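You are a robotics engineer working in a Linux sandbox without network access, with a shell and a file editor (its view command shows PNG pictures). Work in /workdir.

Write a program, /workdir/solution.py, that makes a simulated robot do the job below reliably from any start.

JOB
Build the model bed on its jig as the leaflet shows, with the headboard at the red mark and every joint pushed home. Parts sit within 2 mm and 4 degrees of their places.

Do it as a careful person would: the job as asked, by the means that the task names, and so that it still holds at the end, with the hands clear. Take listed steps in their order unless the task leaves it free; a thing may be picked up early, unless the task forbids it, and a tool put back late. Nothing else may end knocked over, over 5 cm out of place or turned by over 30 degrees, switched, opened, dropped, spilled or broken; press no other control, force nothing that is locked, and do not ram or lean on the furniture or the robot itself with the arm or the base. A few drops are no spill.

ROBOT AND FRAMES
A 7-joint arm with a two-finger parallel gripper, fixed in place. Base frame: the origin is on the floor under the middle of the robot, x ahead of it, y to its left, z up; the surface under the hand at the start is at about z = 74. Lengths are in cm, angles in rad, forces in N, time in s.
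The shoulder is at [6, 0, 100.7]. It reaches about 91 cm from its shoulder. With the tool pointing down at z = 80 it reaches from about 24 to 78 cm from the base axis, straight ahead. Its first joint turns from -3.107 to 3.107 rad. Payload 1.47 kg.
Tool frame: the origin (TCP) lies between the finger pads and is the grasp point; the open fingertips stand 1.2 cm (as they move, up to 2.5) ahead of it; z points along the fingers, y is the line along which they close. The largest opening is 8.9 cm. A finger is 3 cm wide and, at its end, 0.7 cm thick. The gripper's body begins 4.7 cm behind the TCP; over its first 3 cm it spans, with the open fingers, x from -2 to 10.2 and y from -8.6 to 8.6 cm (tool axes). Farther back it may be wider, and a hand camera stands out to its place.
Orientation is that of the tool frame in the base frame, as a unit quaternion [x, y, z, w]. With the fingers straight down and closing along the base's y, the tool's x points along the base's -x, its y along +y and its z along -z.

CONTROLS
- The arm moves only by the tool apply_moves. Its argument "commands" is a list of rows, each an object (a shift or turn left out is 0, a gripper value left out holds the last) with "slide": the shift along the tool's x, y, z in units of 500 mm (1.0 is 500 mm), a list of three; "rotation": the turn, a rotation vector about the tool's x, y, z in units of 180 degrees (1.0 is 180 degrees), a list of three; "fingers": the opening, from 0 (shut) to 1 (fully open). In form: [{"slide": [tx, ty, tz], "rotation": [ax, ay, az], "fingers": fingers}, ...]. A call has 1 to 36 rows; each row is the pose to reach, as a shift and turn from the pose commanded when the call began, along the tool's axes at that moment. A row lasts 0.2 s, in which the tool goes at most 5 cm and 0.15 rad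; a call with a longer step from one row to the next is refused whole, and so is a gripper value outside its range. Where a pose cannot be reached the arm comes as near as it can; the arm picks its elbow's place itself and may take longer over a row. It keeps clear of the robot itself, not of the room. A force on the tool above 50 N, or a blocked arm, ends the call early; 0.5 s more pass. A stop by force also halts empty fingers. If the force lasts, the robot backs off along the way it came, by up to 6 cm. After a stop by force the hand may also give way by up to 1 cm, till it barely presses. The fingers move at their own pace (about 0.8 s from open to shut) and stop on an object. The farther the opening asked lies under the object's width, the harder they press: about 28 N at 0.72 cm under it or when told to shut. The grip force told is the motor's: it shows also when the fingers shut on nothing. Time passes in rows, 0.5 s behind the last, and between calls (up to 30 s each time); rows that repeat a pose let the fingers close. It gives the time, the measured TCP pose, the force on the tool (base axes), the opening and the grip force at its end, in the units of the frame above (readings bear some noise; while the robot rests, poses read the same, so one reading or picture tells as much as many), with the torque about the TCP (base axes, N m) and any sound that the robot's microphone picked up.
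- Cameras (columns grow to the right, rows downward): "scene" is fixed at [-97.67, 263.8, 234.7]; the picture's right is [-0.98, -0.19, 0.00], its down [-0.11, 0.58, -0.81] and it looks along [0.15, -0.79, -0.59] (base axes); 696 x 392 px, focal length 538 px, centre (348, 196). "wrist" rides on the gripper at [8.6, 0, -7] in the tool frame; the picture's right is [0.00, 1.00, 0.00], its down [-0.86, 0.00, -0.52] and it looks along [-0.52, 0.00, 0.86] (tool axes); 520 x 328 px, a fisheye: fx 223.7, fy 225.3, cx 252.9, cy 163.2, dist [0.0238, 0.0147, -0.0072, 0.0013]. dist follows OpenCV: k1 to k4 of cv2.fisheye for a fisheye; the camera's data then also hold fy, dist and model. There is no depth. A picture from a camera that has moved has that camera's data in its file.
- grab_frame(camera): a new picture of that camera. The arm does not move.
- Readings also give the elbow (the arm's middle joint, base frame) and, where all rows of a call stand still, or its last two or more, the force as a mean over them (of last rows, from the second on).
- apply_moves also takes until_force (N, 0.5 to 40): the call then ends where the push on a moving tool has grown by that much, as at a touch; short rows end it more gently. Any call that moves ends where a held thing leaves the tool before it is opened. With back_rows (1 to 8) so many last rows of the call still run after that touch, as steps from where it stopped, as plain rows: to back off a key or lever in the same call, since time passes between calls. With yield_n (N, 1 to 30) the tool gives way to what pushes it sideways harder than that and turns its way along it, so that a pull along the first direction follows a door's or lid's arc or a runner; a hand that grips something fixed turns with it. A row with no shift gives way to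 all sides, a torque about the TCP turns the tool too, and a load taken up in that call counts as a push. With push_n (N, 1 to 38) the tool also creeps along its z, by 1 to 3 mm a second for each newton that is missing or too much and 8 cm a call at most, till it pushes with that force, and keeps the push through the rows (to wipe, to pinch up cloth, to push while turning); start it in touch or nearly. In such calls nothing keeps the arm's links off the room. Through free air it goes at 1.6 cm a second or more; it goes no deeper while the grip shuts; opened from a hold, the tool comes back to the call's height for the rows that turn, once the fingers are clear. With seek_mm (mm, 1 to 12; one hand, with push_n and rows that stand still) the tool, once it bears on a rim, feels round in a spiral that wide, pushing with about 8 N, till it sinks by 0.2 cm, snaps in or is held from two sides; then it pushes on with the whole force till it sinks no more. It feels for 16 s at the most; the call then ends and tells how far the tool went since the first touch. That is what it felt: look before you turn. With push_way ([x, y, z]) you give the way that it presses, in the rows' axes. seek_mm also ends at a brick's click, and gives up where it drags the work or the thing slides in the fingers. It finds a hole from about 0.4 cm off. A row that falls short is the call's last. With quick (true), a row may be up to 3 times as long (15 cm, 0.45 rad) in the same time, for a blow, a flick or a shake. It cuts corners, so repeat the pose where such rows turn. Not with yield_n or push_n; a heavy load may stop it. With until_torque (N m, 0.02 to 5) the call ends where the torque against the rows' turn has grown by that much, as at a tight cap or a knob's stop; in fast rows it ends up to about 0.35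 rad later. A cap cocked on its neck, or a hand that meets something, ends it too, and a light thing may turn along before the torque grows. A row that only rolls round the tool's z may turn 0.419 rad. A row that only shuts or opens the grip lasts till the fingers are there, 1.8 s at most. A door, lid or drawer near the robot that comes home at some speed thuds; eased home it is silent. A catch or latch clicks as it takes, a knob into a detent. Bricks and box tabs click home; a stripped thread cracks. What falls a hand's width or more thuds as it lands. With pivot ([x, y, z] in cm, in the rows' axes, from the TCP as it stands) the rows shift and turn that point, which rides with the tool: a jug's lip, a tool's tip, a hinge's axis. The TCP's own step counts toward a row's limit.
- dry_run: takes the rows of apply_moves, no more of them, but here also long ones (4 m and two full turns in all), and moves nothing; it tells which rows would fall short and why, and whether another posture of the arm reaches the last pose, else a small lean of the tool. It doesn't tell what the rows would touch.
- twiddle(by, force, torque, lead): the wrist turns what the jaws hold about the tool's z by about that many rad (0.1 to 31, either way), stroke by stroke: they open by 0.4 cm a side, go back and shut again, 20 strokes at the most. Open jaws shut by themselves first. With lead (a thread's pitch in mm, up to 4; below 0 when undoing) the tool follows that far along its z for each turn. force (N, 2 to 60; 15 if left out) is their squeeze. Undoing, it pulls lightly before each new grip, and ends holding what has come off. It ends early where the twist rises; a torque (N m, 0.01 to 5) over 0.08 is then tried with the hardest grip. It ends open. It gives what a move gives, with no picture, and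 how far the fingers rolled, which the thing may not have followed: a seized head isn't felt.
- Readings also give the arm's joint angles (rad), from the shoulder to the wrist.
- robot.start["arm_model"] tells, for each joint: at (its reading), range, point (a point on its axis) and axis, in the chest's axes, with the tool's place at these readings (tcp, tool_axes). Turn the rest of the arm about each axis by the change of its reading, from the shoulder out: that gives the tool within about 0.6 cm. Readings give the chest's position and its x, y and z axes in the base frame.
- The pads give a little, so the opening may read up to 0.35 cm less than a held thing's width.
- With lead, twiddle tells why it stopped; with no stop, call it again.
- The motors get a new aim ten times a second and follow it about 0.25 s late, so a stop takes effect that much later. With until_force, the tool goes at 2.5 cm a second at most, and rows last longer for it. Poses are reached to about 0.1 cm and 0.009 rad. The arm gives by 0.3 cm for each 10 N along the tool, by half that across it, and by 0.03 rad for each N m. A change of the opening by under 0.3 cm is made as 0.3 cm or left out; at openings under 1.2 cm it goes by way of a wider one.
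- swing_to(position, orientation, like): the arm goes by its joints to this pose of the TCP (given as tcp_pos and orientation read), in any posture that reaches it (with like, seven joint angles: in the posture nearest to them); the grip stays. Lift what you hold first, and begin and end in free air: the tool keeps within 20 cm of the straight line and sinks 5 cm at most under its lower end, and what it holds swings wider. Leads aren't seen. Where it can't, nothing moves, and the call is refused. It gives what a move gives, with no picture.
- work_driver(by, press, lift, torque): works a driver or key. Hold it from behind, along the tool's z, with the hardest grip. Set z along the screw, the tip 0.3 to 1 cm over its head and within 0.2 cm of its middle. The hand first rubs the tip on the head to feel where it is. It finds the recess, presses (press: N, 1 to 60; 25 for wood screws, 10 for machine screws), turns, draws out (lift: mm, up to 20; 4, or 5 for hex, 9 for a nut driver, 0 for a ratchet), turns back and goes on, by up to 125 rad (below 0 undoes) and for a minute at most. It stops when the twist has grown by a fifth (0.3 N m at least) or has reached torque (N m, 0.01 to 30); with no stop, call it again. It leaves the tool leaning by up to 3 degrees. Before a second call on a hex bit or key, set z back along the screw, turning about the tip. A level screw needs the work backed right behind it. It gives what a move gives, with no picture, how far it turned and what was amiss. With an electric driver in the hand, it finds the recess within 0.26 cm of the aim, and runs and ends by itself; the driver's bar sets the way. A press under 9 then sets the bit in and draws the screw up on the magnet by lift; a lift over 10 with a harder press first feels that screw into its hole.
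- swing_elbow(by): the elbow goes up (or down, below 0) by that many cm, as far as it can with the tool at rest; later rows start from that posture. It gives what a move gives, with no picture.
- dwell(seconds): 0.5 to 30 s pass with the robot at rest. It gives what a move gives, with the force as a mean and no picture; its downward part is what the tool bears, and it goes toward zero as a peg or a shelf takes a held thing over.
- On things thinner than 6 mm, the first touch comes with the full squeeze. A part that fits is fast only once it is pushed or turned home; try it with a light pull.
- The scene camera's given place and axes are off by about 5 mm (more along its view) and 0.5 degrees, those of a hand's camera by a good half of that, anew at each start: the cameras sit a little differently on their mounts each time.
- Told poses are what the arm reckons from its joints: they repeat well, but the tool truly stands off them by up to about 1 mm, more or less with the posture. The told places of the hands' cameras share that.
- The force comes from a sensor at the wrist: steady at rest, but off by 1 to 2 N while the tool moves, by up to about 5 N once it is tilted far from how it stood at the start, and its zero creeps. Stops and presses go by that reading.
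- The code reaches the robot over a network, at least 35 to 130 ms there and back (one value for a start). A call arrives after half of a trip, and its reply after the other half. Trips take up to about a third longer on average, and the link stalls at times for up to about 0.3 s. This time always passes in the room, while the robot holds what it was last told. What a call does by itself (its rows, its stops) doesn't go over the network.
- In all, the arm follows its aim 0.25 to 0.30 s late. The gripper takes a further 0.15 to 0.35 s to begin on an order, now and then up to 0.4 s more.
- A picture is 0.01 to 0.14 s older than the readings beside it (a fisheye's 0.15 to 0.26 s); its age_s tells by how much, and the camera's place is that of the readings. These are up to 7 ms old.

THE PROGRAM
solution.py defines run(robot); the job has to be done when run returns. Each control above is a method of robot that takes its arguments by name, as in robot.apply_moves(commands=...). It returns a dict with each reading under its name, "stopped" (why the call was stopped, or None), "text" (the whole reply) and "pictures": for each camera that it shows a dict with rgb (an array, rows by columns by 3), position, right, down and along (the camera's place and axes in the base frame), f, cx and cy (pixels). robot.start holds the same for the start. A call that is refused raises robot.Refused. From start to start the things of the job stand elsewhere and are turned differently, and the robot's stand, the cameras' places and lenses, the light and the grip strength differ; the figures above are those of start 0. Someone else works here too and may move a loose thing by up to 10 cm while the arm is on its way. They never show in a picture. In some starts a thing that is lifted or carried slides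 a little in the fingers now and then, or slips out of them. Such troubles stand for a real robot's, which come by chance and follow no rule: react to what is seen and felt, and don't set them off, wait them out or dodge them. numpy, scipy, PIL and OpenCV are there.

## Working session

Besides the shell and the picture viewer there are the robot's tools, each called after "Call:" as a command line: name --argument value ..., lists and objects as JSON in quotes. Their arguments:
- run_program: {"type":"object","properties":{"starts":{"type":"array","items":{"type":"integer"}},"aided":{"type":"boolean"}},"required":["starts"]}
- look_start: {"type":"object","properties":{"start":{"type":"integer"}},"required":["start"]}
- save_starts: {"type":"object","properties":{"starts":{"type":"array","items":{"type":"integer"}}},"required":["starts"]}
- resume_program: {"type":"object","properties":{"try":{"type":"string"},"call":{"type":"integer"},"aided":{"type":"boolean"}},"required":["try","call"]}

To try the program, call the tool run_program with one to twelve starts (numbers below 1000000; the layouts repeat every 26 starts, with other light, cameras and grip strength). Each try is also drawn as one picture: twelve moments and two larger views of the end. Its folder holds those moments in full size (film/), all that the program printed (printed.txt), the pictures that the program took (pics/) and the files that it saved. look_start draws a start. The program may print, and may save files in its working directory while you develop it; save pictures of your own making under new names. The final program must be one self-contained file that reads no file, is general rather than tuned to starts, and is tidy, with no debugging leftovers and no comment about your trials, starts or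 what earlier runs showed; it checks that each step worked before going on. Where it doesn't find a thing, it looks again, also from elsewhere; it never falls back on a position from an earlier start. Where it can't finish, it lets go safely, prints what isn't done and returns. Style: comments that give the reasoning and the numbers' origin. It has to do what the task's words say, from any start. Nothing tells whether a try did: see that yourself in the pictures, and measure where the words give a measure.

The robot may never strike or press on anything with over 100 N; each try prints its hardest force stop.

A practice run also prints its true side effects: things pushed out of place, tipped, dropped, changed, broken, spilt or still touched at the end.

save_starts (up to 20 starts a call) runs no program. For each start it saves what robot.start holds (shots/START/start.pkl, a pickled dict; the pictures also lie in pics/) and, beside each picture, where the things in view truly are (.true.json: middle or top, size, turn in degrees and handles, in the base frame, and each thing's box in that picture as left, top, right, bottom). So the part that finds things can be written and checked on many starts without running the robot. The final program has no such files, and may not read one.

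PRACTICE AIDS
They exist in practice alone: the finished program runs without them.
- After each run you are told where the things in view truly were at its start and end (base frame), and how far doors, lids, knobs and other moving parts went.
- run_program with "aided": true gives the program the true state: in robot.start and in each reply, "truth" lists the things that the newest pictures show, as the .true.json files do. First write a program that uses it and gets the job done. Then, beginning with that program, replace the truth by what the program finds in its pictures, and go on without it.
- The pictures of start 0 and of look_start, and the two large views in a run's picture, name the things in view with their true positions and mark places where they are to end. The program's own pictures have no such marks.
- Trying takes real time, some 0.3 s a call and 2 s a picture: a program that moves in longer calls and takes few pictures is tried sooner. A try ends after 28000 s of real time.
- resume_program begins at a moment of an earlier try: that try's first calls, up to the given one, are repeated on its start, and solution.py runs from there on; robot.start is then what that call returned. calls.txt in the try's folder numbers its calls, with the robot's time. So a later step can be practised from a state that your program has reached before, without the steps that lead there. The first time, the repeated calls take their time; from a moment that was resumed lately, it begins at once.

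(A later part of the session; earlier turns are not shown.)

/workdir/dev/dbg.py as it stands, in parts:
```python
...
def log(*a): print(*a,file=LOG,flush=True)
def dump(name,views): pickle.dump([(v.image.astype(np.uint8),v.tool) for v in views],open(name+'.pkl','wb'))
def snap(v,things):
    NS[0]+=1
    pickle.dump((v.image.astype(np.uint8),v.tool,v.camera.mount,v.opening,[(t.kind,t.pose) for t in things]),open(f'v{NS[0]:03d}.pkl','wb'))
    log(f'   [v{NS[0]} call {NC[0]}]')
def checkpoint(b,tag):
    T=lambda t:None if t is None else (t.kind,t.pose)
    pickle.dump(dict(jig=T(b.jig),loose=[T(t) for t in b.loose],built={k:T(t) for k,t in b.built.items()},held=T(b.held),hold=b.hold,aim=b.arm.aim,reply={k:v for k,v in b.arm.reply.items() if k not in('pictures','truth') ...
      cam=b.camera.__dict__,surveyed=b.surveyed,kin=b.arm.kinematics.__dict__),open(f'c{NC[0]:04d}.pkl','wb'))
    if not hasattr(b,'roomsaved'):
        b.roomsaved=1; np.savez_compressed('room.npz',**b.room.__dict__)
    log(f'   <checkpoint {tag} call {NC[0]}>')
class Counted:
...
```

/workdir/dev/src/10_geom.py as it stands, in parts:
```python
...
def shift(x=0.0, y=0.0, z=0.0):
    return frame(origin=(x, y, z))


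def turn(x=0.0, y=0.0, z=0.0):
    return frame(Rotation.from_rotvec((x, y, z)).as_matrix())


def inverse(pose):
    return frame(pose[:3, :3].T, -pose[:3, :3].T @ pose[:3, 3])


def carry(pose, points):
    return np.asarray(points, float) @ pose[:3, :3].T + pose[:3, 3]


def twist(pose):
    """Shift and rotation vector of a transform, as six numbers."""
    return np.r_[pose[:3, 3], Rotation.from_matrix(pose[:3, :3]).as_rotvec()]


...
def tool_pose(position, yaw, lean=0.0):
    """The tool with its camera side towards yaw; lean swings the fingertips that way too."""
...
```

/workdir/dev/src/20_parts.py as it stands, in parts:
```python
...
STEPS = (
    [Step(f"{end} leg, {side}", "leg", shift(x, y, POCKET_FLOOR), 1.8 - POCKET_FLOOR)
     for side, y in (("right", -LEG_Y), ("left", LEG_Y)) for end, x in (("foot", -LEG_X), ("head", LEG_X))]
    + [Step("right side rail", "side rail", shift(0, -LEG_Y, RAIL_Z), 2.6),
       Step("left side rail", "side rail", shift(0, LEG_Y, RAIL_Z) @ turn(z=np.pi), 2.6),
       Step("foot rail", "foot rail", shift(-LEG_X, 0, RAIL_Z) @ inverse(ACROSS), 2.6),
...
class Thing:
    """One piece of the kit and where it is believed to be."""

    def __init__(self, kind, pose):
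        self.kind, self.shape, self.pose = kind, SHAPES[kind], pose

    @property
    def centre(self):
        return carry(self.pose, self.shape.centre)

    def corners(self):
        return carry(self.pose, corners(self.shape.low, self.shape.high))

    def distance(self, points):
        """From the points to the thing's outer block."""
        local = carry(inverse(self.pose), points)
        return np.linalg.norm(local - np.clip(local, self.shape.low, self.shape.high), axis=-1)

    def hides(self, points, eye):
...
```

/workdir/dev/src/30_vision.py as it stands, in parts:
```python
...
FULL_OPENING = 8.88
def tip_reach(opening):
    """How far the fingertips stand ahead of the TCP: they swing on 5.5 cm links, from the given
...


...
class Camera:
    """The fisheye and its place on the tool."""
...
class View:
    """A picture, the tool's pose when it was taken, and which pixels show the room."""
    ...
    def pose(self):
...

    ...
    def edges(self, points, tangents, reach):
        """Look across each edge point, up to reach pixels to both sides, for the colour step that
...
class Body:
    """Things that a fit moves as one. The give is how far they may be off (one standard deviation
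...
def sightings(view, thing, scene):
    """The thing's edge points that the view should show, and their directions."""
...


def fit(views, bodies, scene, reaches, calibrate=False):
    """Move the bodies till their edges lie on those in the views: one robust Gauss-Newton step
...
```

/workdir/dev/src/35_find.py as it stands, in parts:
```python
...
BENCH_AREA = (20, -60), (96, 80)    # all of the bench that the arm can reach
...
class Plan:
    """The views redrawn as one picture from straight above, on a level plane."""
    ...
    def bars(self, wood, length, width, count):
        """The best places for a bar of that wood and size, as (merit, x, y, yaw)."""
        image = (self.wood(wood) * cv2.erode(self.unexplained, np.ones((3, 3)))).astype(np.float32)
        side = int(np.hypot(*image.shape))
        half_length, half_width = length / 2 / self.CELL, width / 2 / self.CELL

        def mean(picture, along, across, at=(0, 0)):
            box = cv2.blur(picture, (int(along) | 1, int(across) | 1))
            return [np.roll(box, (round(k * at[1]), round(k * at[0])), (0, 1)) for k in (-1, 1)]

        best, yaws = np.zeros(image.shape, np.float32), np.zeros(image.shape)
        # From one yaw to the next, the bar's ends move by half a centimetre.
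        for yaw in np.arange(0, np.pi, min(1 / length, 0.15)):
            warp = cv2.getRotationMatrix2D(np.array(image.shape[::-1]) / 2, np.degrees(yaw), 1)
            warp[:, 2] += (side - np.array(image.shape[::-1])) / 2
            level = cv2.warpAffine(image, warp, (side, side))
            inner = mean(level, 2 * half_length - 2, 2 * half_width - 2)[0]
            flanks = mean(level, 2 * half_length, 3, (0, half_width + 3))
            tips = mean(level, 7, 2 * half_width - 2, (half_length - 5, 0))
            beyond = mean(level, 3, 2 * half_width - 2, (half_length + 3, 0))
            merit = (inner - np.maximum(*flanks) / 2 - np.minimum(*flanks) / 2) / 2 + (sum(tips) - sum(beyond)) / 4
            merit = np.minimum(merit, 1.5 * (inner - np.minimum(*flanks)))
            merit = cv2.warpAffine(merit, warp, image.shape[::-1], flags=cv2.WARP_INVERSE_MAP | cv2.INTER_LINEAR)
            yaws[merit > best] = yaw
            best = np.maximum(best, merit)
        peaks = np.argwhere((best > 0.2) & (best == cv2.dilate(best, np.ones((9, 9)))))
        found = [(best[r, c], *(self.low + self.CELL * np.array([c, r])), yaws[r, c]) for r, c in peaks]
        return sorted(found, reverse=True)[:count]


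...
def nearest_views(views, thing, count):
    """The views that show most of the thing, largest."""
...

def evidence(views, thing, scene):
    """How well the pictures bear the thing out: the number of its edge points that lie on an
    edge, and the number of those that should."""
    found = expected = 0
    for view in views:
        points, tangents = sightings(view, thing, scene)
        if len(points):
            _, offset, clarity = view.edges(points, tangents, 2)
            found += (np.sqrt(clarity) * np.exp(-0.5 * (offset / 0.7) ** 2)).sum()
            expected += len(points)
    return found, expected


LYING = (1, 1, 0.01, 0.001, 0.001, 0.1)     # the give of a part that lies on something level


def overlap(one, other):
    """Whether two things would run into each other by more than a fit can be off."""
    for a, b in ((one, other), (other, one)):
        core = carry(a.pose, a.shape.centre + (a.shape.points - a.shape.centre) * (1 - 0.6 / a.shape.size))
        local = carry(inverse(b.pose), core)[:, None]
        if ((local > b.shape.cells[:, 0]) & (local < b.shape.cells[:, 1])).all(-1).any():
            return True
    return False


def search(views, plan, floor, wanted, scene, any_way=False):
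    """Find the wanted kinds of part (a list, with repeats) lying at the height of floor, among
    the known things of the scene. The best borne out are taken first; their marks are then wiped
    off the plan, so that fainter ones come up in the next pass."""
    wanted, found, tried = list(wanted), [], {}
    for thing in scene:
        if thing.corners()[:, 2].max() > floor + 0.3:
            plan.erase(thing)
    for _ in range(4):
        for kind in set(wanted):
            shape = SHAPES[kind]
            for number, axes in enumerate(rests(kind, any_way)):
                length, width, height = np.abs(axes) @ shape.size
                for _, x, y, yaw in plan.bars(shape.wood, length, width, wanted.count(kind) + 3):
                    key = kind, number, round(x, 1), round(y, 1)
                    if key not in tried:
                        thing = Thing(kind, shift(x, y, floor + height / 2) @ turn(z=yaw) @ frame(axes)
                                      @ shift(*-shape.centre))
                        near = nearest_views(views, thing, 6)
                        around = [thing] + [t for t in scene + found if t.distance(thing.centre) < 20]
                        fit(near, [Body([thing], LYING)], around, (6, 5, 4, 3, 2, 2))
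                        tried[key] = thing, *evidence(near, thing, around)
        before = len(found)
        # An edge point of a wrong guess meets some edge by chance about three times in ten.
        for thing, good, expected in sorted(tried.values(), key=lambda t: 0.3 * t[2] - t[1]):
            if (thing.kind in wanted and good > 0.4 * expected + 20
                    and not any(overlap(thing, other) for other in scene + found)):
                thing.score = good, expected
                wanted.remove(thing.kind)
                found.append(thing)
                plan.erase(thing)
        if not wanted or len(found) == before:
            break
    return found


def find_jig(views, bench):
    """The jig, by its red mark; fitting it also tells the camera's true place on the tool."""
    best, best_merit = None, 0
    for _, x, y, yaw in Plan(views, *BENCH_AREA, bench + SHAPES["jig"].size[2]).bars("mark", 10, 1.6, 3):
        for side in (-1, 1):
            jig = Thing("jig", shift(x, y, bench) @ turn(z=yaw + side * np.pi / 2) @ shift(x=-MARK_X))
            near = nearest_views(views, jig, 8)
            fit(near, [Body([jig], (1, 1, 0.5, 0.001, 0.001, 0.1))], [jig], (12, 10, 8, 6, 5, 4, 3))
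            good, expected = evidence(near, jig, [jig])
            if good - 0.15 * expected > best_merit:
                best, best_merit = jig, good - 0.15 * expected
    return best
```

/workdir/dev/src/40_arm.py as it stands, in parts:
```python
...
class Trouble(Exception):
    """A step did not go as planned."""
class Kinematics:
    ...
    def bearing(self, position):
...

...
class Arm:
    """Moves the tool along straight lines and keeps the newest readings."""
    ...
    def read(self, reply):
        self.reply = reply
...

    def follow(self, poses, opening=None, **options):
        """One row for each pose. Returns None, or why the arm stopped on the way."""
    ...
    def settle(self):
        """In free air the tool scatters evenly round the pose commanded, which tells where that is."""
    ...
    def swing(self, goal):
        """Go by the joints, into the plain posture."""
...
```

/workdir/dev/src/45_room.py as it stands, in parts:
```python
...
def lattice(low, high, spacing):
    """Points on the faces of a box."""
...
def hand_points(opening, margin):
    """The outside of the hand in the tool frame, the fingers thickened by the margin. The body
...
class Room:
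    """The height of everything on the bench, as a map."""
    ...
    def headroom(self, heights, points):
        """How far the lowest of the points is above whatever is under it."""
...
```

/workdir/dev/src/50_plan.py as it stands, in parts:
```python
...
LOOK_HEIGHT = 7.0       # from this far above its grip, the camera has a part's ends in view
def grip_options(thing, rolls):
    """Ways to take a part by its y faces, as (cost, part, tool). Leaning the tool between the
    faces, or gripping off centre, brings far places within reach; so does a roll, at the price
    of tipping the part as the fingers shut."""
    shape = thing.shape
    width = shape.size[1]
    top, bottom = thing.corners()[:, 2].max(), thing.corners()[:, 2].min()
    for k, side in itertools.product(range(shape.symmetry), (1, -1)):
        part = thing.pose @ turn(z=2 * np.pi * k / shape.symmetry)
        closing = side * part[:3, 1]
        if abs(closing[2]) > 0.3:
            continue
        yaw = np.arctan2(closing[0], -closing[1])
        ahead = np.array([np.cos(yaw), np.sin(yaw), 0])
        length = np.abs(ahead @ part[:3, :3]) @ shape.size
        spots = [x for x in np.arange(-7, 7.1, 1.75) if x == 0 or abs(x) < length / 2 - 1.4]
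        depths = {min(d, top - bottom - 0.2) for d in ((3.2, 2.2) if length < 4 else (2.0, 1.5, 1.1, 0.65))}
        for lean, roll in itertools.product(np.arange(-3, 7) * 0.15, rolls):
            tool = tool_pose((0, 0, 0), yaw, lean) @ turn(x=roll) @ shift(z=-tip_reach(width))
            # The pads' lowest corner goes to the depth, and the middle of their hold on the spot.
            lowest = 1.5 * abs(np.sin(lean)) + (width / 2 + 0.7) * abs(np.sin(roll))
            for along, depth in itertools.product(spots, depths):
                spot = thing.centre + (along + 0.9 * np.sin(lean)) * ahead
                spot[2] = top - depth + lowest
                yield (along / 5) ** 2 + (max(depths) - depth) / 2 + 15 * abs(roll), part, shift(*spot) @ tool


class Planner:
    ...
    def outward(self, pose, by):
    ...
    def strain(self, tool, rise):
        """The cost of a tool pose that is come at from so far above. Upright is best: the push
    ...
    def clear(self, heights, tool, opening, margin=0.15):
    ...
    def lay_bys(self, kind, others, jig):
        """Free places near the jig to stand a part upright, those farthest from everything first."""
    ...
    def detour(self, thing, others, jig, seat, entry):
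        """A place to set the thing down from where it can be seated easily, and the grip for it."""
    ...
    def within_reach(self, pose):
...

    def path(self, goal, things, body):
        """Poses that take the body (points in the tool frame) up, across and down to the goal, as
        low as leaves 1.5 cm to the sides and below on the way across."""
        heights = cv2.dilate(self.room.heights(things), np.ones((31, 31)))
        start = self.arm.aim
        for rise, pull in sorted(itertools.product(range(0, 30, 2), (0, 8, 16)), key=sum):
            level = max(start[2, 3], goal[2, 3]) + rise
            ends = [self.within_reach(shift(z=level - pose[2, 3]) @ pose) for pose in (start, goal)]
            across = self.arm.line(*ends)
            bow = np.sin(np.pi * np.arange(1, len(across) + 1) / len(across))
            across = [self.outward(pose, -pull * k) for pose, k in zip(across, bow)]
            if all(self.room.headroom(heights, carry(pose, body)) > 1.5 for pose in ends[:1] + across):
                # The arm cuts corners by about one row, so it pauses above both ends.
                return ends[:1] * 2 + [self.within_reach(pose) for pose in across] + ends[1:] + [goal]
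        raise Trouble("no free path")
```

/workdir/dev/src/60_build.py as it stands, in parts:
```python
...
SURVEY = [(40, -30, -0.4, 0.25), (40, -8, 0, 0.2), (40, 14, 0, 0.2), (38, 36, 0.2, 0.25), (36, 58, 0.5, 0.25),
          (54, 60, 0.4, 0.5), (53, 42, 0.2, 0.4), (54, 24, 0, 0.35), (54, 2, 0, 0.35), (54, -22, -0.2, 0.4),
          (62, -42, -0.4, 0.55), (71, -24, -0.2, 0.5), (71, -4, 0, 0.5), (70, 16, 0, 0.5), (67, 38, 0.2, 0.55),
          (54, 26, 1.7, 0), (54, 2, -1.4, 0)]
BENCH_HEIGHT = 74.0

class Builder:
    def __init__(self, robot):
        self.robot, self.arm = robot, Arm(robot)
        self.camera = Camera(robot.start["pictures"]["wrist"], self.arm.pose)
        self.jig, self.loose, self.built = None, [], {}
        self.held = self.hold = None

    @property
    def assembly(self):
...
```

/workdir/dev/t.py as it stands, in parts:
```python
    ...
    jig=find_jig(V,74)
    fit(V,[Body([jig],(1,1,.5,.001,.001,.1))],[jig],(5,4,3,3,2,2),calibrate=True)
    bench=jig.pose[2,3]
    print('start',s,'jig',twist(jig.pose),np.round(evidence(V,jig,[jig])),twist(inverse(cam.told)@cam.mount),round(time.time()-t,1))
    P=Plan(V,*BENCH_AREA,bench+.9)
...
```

```bash
cd /workdir && python3 - <<'E'
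def sub(f,a,b):
    s=open(f).read(); assert a in s,(f,a); open(f,'w').write(s.replace(a,b))
f='dev/src/35_find.py'
s=open(f).read()
a=s.index('def evidence('); b=s.index('LYING =')
s=s[:a]+'''def evidence(views, thing, scene):
    """How many of the thing's edge points lie on an edge in the views, and how many should:
    each for the edges along the part and for those across it, which alone show a lengthwise shift."""
    found, expected = np.zeros(2), np.zeros(2)
    for view in views:
        points, tangents = sightings(view, thing, scene)
        if len(points):
            _, offset, clarity = view.edges(points, tangents, 2)
            across = (np.abs(tangents @ thing.lengthwise) < 0.5).astype(int)
            found += np.bincount(across, np.sqrt(clarity) * np.exp(-0.5 * (offset / 0.7) ** 2), 2)
            expected += np.bincount(across, minlength=2)
    return found, expected


def merit(views, thing, scene):
    """The evidence beyond chance: a wrong guess meets some edge about three times in ten."""
    found, expected = evidence(views, thing, scene)
    return (found - 0.3 * expected).sum()


def borne_out(views, thing, scene):
    found, expected = evidence(views, thing, scene)
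    return found.sum() > 0.5 * expected.sum() + 5 and found[1] > 0.35 * expected[1]


def refine(views, thing, scene, give, anchor=None):
    """Fit one thing, also trying shifts along its length that are too long for a fit to catch."""
    fit(views, [Body([thing], give, anchor)], scene, (8, 6, 4, 3, 2))
    start, scores = thing.pose, {}
    for slide in np.arange(-12, 13) * 0.125:
        thing.pose = shift(*(slide * thing.lengthwise)) @ start
        found, expected = evidence(views, thing, scene)
        scores[slide] = found[1] - 0.3 * expected[1] - abs(slide)
    thing.pose = shift(*(max(scores, key=scores.get) * thing.lengthwise)) @ start
    fit(views, [Body([thing], give, anchor)], scene, (3, 2, 2))


'''+s[b:]
s=s.replace('''                        tried[key] = thing, *evidence(near, thing, around)
''','''                        tried[key] = thing, merit(near, thing, around), borne_out(near, thing, around)
''')
s=s.replace('''        # An edge point of a wrong guess meets some edge by chance about three times in ten.
        for thing, good, expected in sorted(tried.values(), key=lambda t: 0.3 * t[2] - t[1]):
            if (thing.kind in wanted and good > 0.4 * expected + 20
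                    and not any(overlap(thing, other) for other in scene + found)):
                thing.score = good, expected
''','''        for thing, _, good in sorted(tried.values(), key=lambda guess: -guess[1]):
            if good and thing.kind in wanted and not any(overlap(thing, other) for other in scene + found):
''')
s=s.replace('''            good, expected = evidence(near, jig, [jig])
            if good - 0.15 * expected > best_merit:
                best, best_merit = jig, good - 0.15 * expected
''','''            # Till the camera's place is known, the views disagree and the edges fit only loosely.
            found, expected = evidence(near, jig, [jig])
            if (found - 0.15 * expected).sum() > best_merit:
                best, best_merit = jig, (found - 0.15 * expected).sum()
''')
s=s.replace("merit = (inner","score = (inner").replace("merit = np.minimum(merit","score = np.minimum(score").replace("merit = cv2.warpAffine(merit","score = cv2.warpAffine(score").replace("yaws[merit > best]","yaws[score > best]").replace("np.maximum(best, merit)","np.maximum(best, score)").replace("(merit, x, y, yaw)","(score, x, y, yaw)")
open(f,'w').write(s)
sub('dev/src/30_vision.py','merit','score')
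sub('dev/src/20_parts.py','''    def corners(self):''','''    @property
    def lengthwise(self):
        return self.pose[:3, self.shape.size.argmax()]

    def corners(self):''')
sub('dev/src/50_plan.py','''            for along, depth in itertools.product(spots, depths):
''','''            for along, depth in itertools.product(spots, depths):
''')
sub('dev/src/50_plan.py','''                yield (along / 5) ** 2 + (max(depths) - depth) / 2 + 15 * abs(roll), part, shift(*spot) @ tool
''','''                # A plain bar shows a slide in the fingers only if its end is in the picture,
                # which ends 9.5 cm from an upright tool.
                blind = len(shape.cells) == 1 and length / 2 - along > 9.4 + 8 * lean
                yield ((along / 5) ** 2 + (max(depths) - depth) / 2 + 15 * abs(roll) + 1.5 * blind,
                       part, shift(*spot) @ tool)
''')
sub('dev/src/50_plan.py','np.arange(-7, 7.1, 1.75)','np.arange(-4, 5) * 1.5')
sub('dev/src/50_plan.py','''    def path(self, goal, things, body):
        """Poses that take the body (points in the tool frame) up, across and down to the goal, as
        low as leaves 1.5 cm to the sides and below on the way across."""
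        heights = cv2.dilate(self.room.heights(things), np.ones((31, 31)))
''','''    def path(self, goal, things, body, least):
        """Poses that take the body (points in the tool frame) up, across and down to the goal. On
        the way across it keeps 1.5 cm from all things, and as far above the least height."""
        heights = np.maximum(cv2.dilate(self.room.heights(things), np.ones((31, 31))), least)
''')
f='dev/src/60_build.py'
s=open(f).read()
a=s.index('class Builder')
s=s[:a]+'''HOME = 0.14     # a seated part reads up to 0.07 cm high, one caught in a lead-in 0.17 cm and more


class Builder:
    def __init__(self, robot):
        self.robot, self.arm = robot, Arm(robot)
        self.camera = Camera(robot.start["pictures"]["wrist"], self.arm.pose)
        self.jig, self.loose, self.built = None, [], {}
        self.held = self.hold = None    # the part in the fingers, and the tool's pose in its frame
        self.lost_at = None             # where a part was last seen that has to be looked for

    @property
    def assembly(self):
        return [self.jig, *self.built.values()]

    @property
    def scene(self):
        return self.assembly + self.loose

    def others(self, thing):
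        return [other for other in self.scene if other is not thing]

    def around(self, thing, reach=15):
        return [thing] + [other for other in self.others(thing) if other.distance(thing.centre) < reach]

    # ---- Looking ----

    def look(self):
        # A picture is up to 0.26 s old; the rest at the end of each move covers that.
        picture = self.robot.grab_frame(camera="wrist")["pictures"]["wrist"]
        return View(self.camera, picture["rgb"], self.arm.pose, self.arm.opening)

    def camera_at(self, x, y, z, yaw, lean):
        tool = tool_pose((0, 0, 0), yaw, lean)
        return shift(*((x, y, z) - carry(tool, self.camera.mount[:3, 3]))) @ tool

    def survey(self):
        """Find the jig, the parts and whatever else is in the way. If something is missed, the
        round is made again from a few centimetres aside."""
        arm, views = self.arm, []
        arm.move(shift(z=max(0, BENCH_HEIGHT + 28 - arm.pose[2, 3])) @ arm.aim, opening=FULL_OPENING)
        arm.swing(tool_pose((44, np.clip(arm.pose[1, 3], -15, 15), BENCH_HEIGHT + 30), 0, 0.2))
        for aside in (0, -7, 7):
            for x, y, yaw, lean in SURVEY:
                arm.move(self.camera_at(x - abs(aside) / 2, y + aside, BENCH_HEIGHT + 28, yaw, lean), step=4.8, rest=1)
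                views.append(self.look())
            dump("survey", views)  #D
            self.jig = find_jig(views, BENCH_HEIGHT)
            if self.jig is None:
                continue
            fit(views, [Body([self.jig], (1, 1, 0.5, 0.001, 0.001, 0.1))], [self.jig],
                (12, 10, 8, 6, 5, 4, 3, 3, 2), calibrate=True)
            bench = self.jig.pose[2, 3]
            self.loose = search(views, Plan(views, *BENCH_AREA, bench + 0.9), bench,
                                [step.kind for step in STEPS], [self.jig])
            log("survey", len(self.loose))  #D
            if len(self.loose) == len(STEPS):
                break
        if self.jig is None or not borne_out(views, self.jig, self.scene):
            raise Trouble("the jig was not found")
        fit(views, [Body([thing], (1, 1, 0.5, 0.003, 0.003, 0.1)) for thing in self.scene], self.scene,
            (6, 5, 4, 3, 3, 2, 2, 2, 2), calibrate=True)
        for thing in self.loose:
            self.tell_side(nearest_views(views, thing, 6), thing)
        self.surveyed = self.jig.pose
        self.room = Room(Plan(views, *BENCH_AREA, self.jig.pose[2, 3]), self.jig, self.loose)
        self.planner = Planner(arm, self.room)
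        log("survey", twist(self.jig.pose), self.camera.mount[:3, 3])  #D

    def tell_side(self, views, thing):
        """Turn a rail end for end if its pockets show on the other side. Says whether it did."""
        if thing.shape.symmetry > 1:
            return False
        turned = Thing(thing.kind, thing.pose @ turn(z=np.pi))
        rest = self.around(thing)[1:]
        gain = merit(views, turned, rest + [turned]) - merit(views, thing, rest + [thing])
        log(f"  side {thing.kind} {gain:.1f}")  #D
        if gain > 1:
            thing.pose = turned.pose
        return gain > 1

    def look_round(self, place):
        """Five views of a place, from around it."""
        views = []
        for dx, dy, yaw in ((-3, -9, -0.3), (7, -6, -0.2), (7, 6, 0.2), (-3, 9, 0.3), (-9, 0, 0)):
            x, y = place[:2] + (dx, dy)
            yaw += self.arm.kinematics.bearing((x, y)) / 2
            tool = self.camera_at(x, y, self.room.bench + 24, yaw, 0.3 if np.hypot(x, y) < 62 else 0.5)
            self.travel(self.planner.vantage(tool, self.scene), FULL_OPENING)
            views.append(self.look())
            snap(views[-1], self.scene)  #D
        return views

    def find_again(self):
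        """Look round the place where a part went missing, then farther and farther from it,
        till all parts are accounted for."""
        place, views = self.lost_at, []
        for dx, dy in ((0, 0), (-12, 12), (-12, -12), (8, 16), (8, -16)):
            views += self.look_round(place + (dx, dy, 0))
            for thing in list(self.loose):
                near, around = nearest_views(views, thing, 4), self.around(thing)
                if thing.distance(place) < 20 and evidence(near, thing, around)[1].sum() > 150:
                    refine(near, thing, around, LYING)
                    if not borne_out(near, thing, around):
                        self.loose.remove(thing)
            area = place[:2] - 38, place[:2] + 38
            for floor, any_way in ((0, False), (0, True), (1.8, True)):
                floor += self.room.bench
                if self.missing():
                    self.loose += search(views, Plan(views, *area, floor + 0.7), floor, self.missing(), self.scene, any_way)
            log(" find again", place, self.missing())  #D
            if not self.missing():
                break
        self.lost_at = None

    def missing(self):
        known = collections.Counter(thing.kind for thing in self.scene)
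        return list((collections.Counter(step.kind for step in STEPS) - known).elements())

    def find_work(self, views, near):
        """The tool stands up to a millimetre off its reading, by an amount that depends on the
        posture; so the work is fitted afresh, as it appears from here."""
        back = self.surveyed @ inverse(self.jig.pose)
        for thing in self.assembly:
            thing.pose = back @ thing.pose
        body = Body(self.assembly, (0.15, 0.15, 0.1, 0.002, 0.002, 0.004), shift(*near))
        fit(views, [body], self.scene + [self.held] * bool(self.held), (6, 4, 3, 2, 2, 2))
        return body.moved  #D

    def sight(self):
        """Find the held part, which may have slid in the fingers, and the work in one picture."""
        view, held, tool = self.look(), self.held, self.arm.pose
        pads = tool @ shift(z=tip_reach(self.arm.opening) - 1)
        expected, give = tool @ inverse(self.hold), (0.5, 0.08, 0.4, 0.01, 0.08, 0.005)
        held.pose = expected
        refine([view], held, [held], give, pads)
        if not borne_out([view], held, [held]):
            guesses = []
            for tilt, sink in itertools.product(np.arange(-4, 5) * 0.12, (0, 0.6)):
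                guess = Thing(held.kind, pads @ shift(z=sink) @ turn(y=tilt) @ inverse(pads) @ expected)
                refine([view], guess, [guess], give, pads)
                guesses.append((merit([view], guess, [guess]), guess.pose))
            held.pose = max(guesses, key=lambda guess: guess[0])[1]
            log("  HAND searched")  #D
        work = self.find_work([view], held.centre)
        snap(view, self.assembly + [held])  #D
        log("  hand", twist(inverse(pads) @ held.pose @ inverse(expected) @ pads), "work", work[:3], evs([view], held, [held]))  #D
        if not borne_out([view], held, [held]):
            raise Trouble("the part in the fingers cannot be made out")
        self.hold = inverse(held.pose) @ tool

    # ---- Moving ----

    def move(self, *goals, **options):
        """A move with a check that the part is still in the fingers; returns why it stopped."""
        why = self.arm.move(*goals, **options)
        if self.held and abs(self.arm.opening - self.held.shape.size[1]) > 0.4:
            log("  DROP", why, self.arm.opening, self.arm.pose[:3, 3])  #D
            self.lost_at, self.held = self.arm.pose[:3, 3].copy(), None
            raise Trouble("a part slipped out of the fingers")
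        return why

    def travel(self, goal, opening=None):
        body = hand_points(round(max(self.arm.opening, opening or 0), 1), 0)
        if self.held:
            shape = self.held.shape
            body = np.vstack([body, carry(inverse(self.hold), lattice(shape.low, shape.high, 1))])
        # Loose parts may have been moved, so the way leads above the tallest of them throughout.
        least = max([self.room.bench] + [thing.corners()[:, 2].max() for thing in self.loose])
        why = self.move(*self.planner.path(goal, self.scene, body, least), step=4.8, rest=1, opening=opening)
        if why:
            raise Trouble(f"stopped on the way: {why}")
        self.arm.settle()

    def align(self, pose):
        """Bring the held part to the pose. The arm lands within about half a millimetre of its
        aim, which is all the play that the joints have, so it corrects by its readings."""
        arm, shape = self.arm, self.held.shape
        foot = corners(shape.low, shape.high)[::2]
        for _ in range(4):
            now = arm.pose @ inverse(self.hold)
            miss = np.abs(carry(inverse(pose) @ now, foot) - foot).max(0)
            if miss[:2].max() < 0.06 and miss[2] < 0.2:
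                break
            self.move(pose @ inverse(now) @ arm.aim, step=1, rest=1)
        log("  align", _, twist(inverse(pose) @ arm.pose @ inverse(self.hold)))  #D

    def above(self, pose):
        """How far the held part is above the pose."""
        return carry(self.arm.pose @ inverse(self.hold), self.held.shape.centre)[2] - carry(pose, self.held.shape.centre)[2]

    def lower(self, pose, force):
        """Straight down till the part bears with the force; returns how far above the pose that is.
        At 1.25 cm a second the stop's lag adds about 4 N."""
        why = self.move(shift(z=-self.above(pose) - 1) @ self.arm.aim, step=0.25, rest=1, until_force=force)
        log("  lower", why and why[:18], twist(inverse(pose) @ self.arm.pose @ inverse(self.hold)), self.arm.force)  #D
        return self.above(pose)

    # ---- Handling ----

    def pick(self, thing, grip):
        """Take the thing, after a close look that it lies as the grip was planned for."""
        arm, planned = self.arm, thing.pose
        self.travel(shift(z=LOOK_HEIGHT) @ grip.part @ grip.hold, grip.opening)
        views, around = [self.look()], self.around(thing)
        for other in around:
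            if other in self.loose and (other is thing or evidence(views, other, around)[1].sum() > 100):
                refine(views, other, around, (0.3, 0.3, 0.05, 0.002, 0.002, 0.03))
                if other is thing or not borne_out(views, other, around):  #D
                    log("  see", other.kind, other is thing, evs(views, other, around))  #D
                if not borne_out(views, other, around):
                    snap(views[0], around)  #D
                    self.lost_at = other.centre
                    raise Trouble("a part is not where it was")
        snap(views[0], around)  #D
        if self.tell_side(views, thing):
            raise Trouble("a rail lies the other way round")
        part = thing.pose @ inverse(planned) @ grip.part
        tool = part @ grip.hold
        if not self.planner.clear(self.room.heights(self.others(thing)), tool, grip.opening, 0.05):
            raise Trouble("the fingers have no room")
        over = thing.corners()[:, 2].max() + 1 - carry(tool, hand_points(round(grip.opening, 1), 0))[:, 2].min()
        why = arm.move(shift(z=min(over, LOOK_HEIGHT)) @ tool, step=3) or arm.move(tool, step=0.5, rest=1, until_force=6)
        if not why:
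            arm.follow([arm.aim], opening=0)
        log(" pick", thing.kind, f"cost {grip.cost:.1f} moved", twist(inverse(planned) @ thing.pose)[[0, 1, 5]], why, "w", arm.opening, arm.reply["finger_force"])  #D
        if why or abs(arm.opening - grip.width) > 0.3:
            self.lost_at = thing.centre
            self.let_go(grip.opening)
            raise Trouble("the grip missed")
        self.loose.remove(thing)
        self.held, self.hold = thing, inverse(part) @ arm.pose
        thing.pose = part

    def let_go(self, opening):
        self.held = None
        self.arm.follow([self.arm.aim], opening=opening)
        self.arm.move(self.planner.within_reach(shift(z=LOOK_HEIGHT) @ self.arm.aim), step=2, rest=1)

    def set_down(self, place):
        held = self.held
        self.travel(shift(z=1.5) @ place @ self.hold)
        self.sight()
        self.move(shift(z=0.5) @ place @ self.hold, step=1)
        self.lower(place, 3)
        held.pose = self.arm.pose @ inverse(self.hold)
        self.loose.append(held)
        self.let_go(held.shape.size[1] + 1)

    def seat(self, step):
        """Slide the held part into its joints and push it home. The joints have short lead-ins, on
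        which a part can wedge: a small circle under a light push frees it; if not, look again."""
        arm, held = self.arm, self.held
        self.travel(shift(z=step.entry + 1.2) @ self.jig.pose @ step.seat @ self.hold)
        height = step.entry + 0.3
        for radius in (0.1, 0.12, 0.18, 0.25):
            self.sight()
            seat = self.jig.pose @ step.seat
            if not self.planner.clear(self.room.heights(self.scene), seat @ self.hold, arm.opening + 0.4, 0):
                raise Trouble("the part has slid too far in the fingers")
            self.align(shift(z=height) @ seat)
            checkpoint(self, "hover")  #D
            left = self.lower(seat, 7)
            for _ in range(2):      # cross rails and posts have two lead-ins, one below the other
                if left > HOME:
                    centre = shift(z=-0.35) @ arm.aim
                    self.move(*(shift(radius * np.cos(a), radius * np.sin(a)) @ centre
                                for a in np.arange(9) * np.pi / 4), centre)
                    log("  WIGGLE", self.above(seat), arm.force)  #D
                    if self.above(seat) > left - 0.15 and self.above(seat) > HOME:
                        break
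                    left = self.lower(seat, 7)
            if left < HOME:
                self.let_go(held.shape.size[1] + 0.7)
                held.pose = seat
                self.built[step.name] = held
                return
            height = min(left + 0.6, step.entry + 0.3)
            self.move(shift(z=height - self.above(seat) + 0.3) @ arm.aim, step=0.5, rest=1)
        raise Trouble("the part does not go in")

    def check(self, step):
        """With the hand lifted: the part has to show where it belongs."""
        views, thing = [self.look()], self.built[step.name]
        self.find_work(views, thing.centre)
        out = []  #D
        for name, part in self.built.items():  #D
            seen = Thing(part.kind, part.pose); scene = self.others(part) + [seen]  #D
            if evidence(views, seen, scene)[1].sum() < 40: continue  #D
            refine(views, seen, scene, (0.2, 0.2, 0.15, 0.02, 0.02, 0.02))  #D
            d = (seen.corners() - part.corners()); e = evidence(views, seen, scene)  #D
            if part is thing or np.abs(d).max() > .2 or not borne_out(views, seen, scene):  #D
                out.append(f"{name}:{np.abs(d[:, :2]).max():.2f}/{d[:, 2].max():.2f} {evs(views, seen, scene)}")  #D
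        snap(views[0], self.assembly)  #D
        log("  check", " | ".join(out))  #D

    def fetch(self, step):
        """Take a part for the step, in a grip that can seat it; by way of a lay-by if need be."""
        seat = self.jig.pose @ step.seat
        for _ in range(3):
            choices = [(self.planner.grip(thing, self.others(thing), seat, step.entry), thing)
                       for thing in self.loose if thing.kind == step.kind]
            if not choices:
                self.lost_at = self.jig.centre
                raise Trouble(f"no {step.kind} was found")
            grip, thing = min(choices, key=lambda choice: choice[0].cost if choice[0] else np.inf)
            if grip is None or grip.cost > 3:
                place, first = self.planner.detour(thing, self.others(thing), self.jig, seat, step.entry)
                if first:
                    self.pick(thing, first)
                    self.set_down(place)
                    continue
            if grip is None:
                break
            return self.pick(thing, grip)
        raise Trouble(f"the {step.kind} cannot be gripped")

    def put_aside(self):
        """Stand the held part on a free place."""
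        held, heights = self.held, self.room.heights(self.scene)
        for place in self.planner.lay_bys(held.kind, self.scene, self.jig):
            tool = place @ self.hold
            if self.planner.strain(tool, 2) < np.inf and self.planner.clear(heights, tool, held.shape.size[1] + 1):
                return self.set_down(place)
        raise Trouble("there is no place to put the part down")

    def do(self, step):
        for attempt in range(8):
            try:
                if self.held:
                    self.put_aside()
                if self.lost_at is not None:
                    self.find_again()
                self.fetch(step)
                self.seat(step)
                return self.check(step)
            except Trouble as trouble:
                log(" TROUBLE", trouble); checkpoint(self, "trouble")  #D
                print(f"{step.name}: {trouble}")
        raise Trouble(f"the {step.name} could not be fitted")


'''
open(f,'w').write(s)
sub('dev/src/50_plan.py','''    def path(self''','''    def vantage(self, tool, things):
        """The tool pose, drawn in till it can be reached with the open hand well clear of everything."""
        heights = cv2.dilate(self.room.heights(things), np.ones((41, 41)))
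        tool = self.within_reach(tool)
        while self.room.headroom(heights, carry(tool, hand_points(FULL_OPENING, 0))) < 2:
            tool = self.within_reach(shift(z=1) @ self.outward(tool, -0.7))
        return tool

    def path(self''')
E
cat >> dev/dbg.py <<'E'
def evs(views,t,scene):
    f,e=evidence(views,t,scene); return f'ev {f[0]:.0f}/{e[0]:.0f} {f[1]:.0f}/{e[1]:.0f}'
E
cat > dev/x_run.py <<'E'
def run(robot):
    import time
    b=Builder(Counted(robot)); b.survey()
    try:
        for step in STEPS:
            log(step.name,b.arm.reply['clock'],time.strftime('%X')); checkpoint(b,'step'); b.do(step)
    except Trouble as e: print('GAVE UP',e)
    for v in b.look_round(b.jig.centre): pass
E
dev/mk.sh dev/dbg.py dev/x_run.py; sed -i 's/,np.round(evidence(V,jig,\[jig\]))//; s/,.min share.,min((round(f.score.*$/)/; s/(5,4,3,3,2,2),calibrate/(12,10,8,6,5,4,3,3,2),calibrate/' dev/t.py; python3 dev/t.py 3 4 9
```

```text
start 3 jig [63.805 17.562 74.01   0.001 -0.001  1.571] [ 0.09   0.404  0.374 -0.     0.003 -0.005] 1.7
Traceback (most recent call last):
  File "/workdir/dev/t.py", line 17, in <module>
    print(len(F),round(time.time()-t,1),'missing',[k for k in set(KIT) if KIT.count(k)>sum(f.kind==k for f in F)])
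                                                                  ^^^
NameError: name 'KIT' is not defined
```

```bash
cd /workdir && sed -i 's/^NM=.*/KIT=[q.kind for q in STEPS]/' dev/t.py && python3 dev/t.py 3 4 9
```

```text
start 3 jig [63.805 17.562 74.01   0.001 -0.001  1.571] [ 0.09   0.404  0.374 -0.     0.003 -0.005] 1.9
20 16.9 missing []
  err [0.039 0.032 0.009] [0.035 0.034 0.007]
start 4 jig [53.78  22.51  74.11   0.001 -0.001  1.571] [ 0.041  0.171 -0.386 -0.001 -0.005 -0.004] 1.5
20 14.8 missing []
  err [0.022 0.005 0.106] [0.045 0.054 0.005]
start 9 jig [58.826  2.438 74.133  0.    -0.     1.571] [ 0.075  0.094  0.129 -0.007 -0.002 -0.001] 2.0
20 15.8 missing []
  err [ 0.027 -0.052  0.131] [0.032 0.035 0.003]
```

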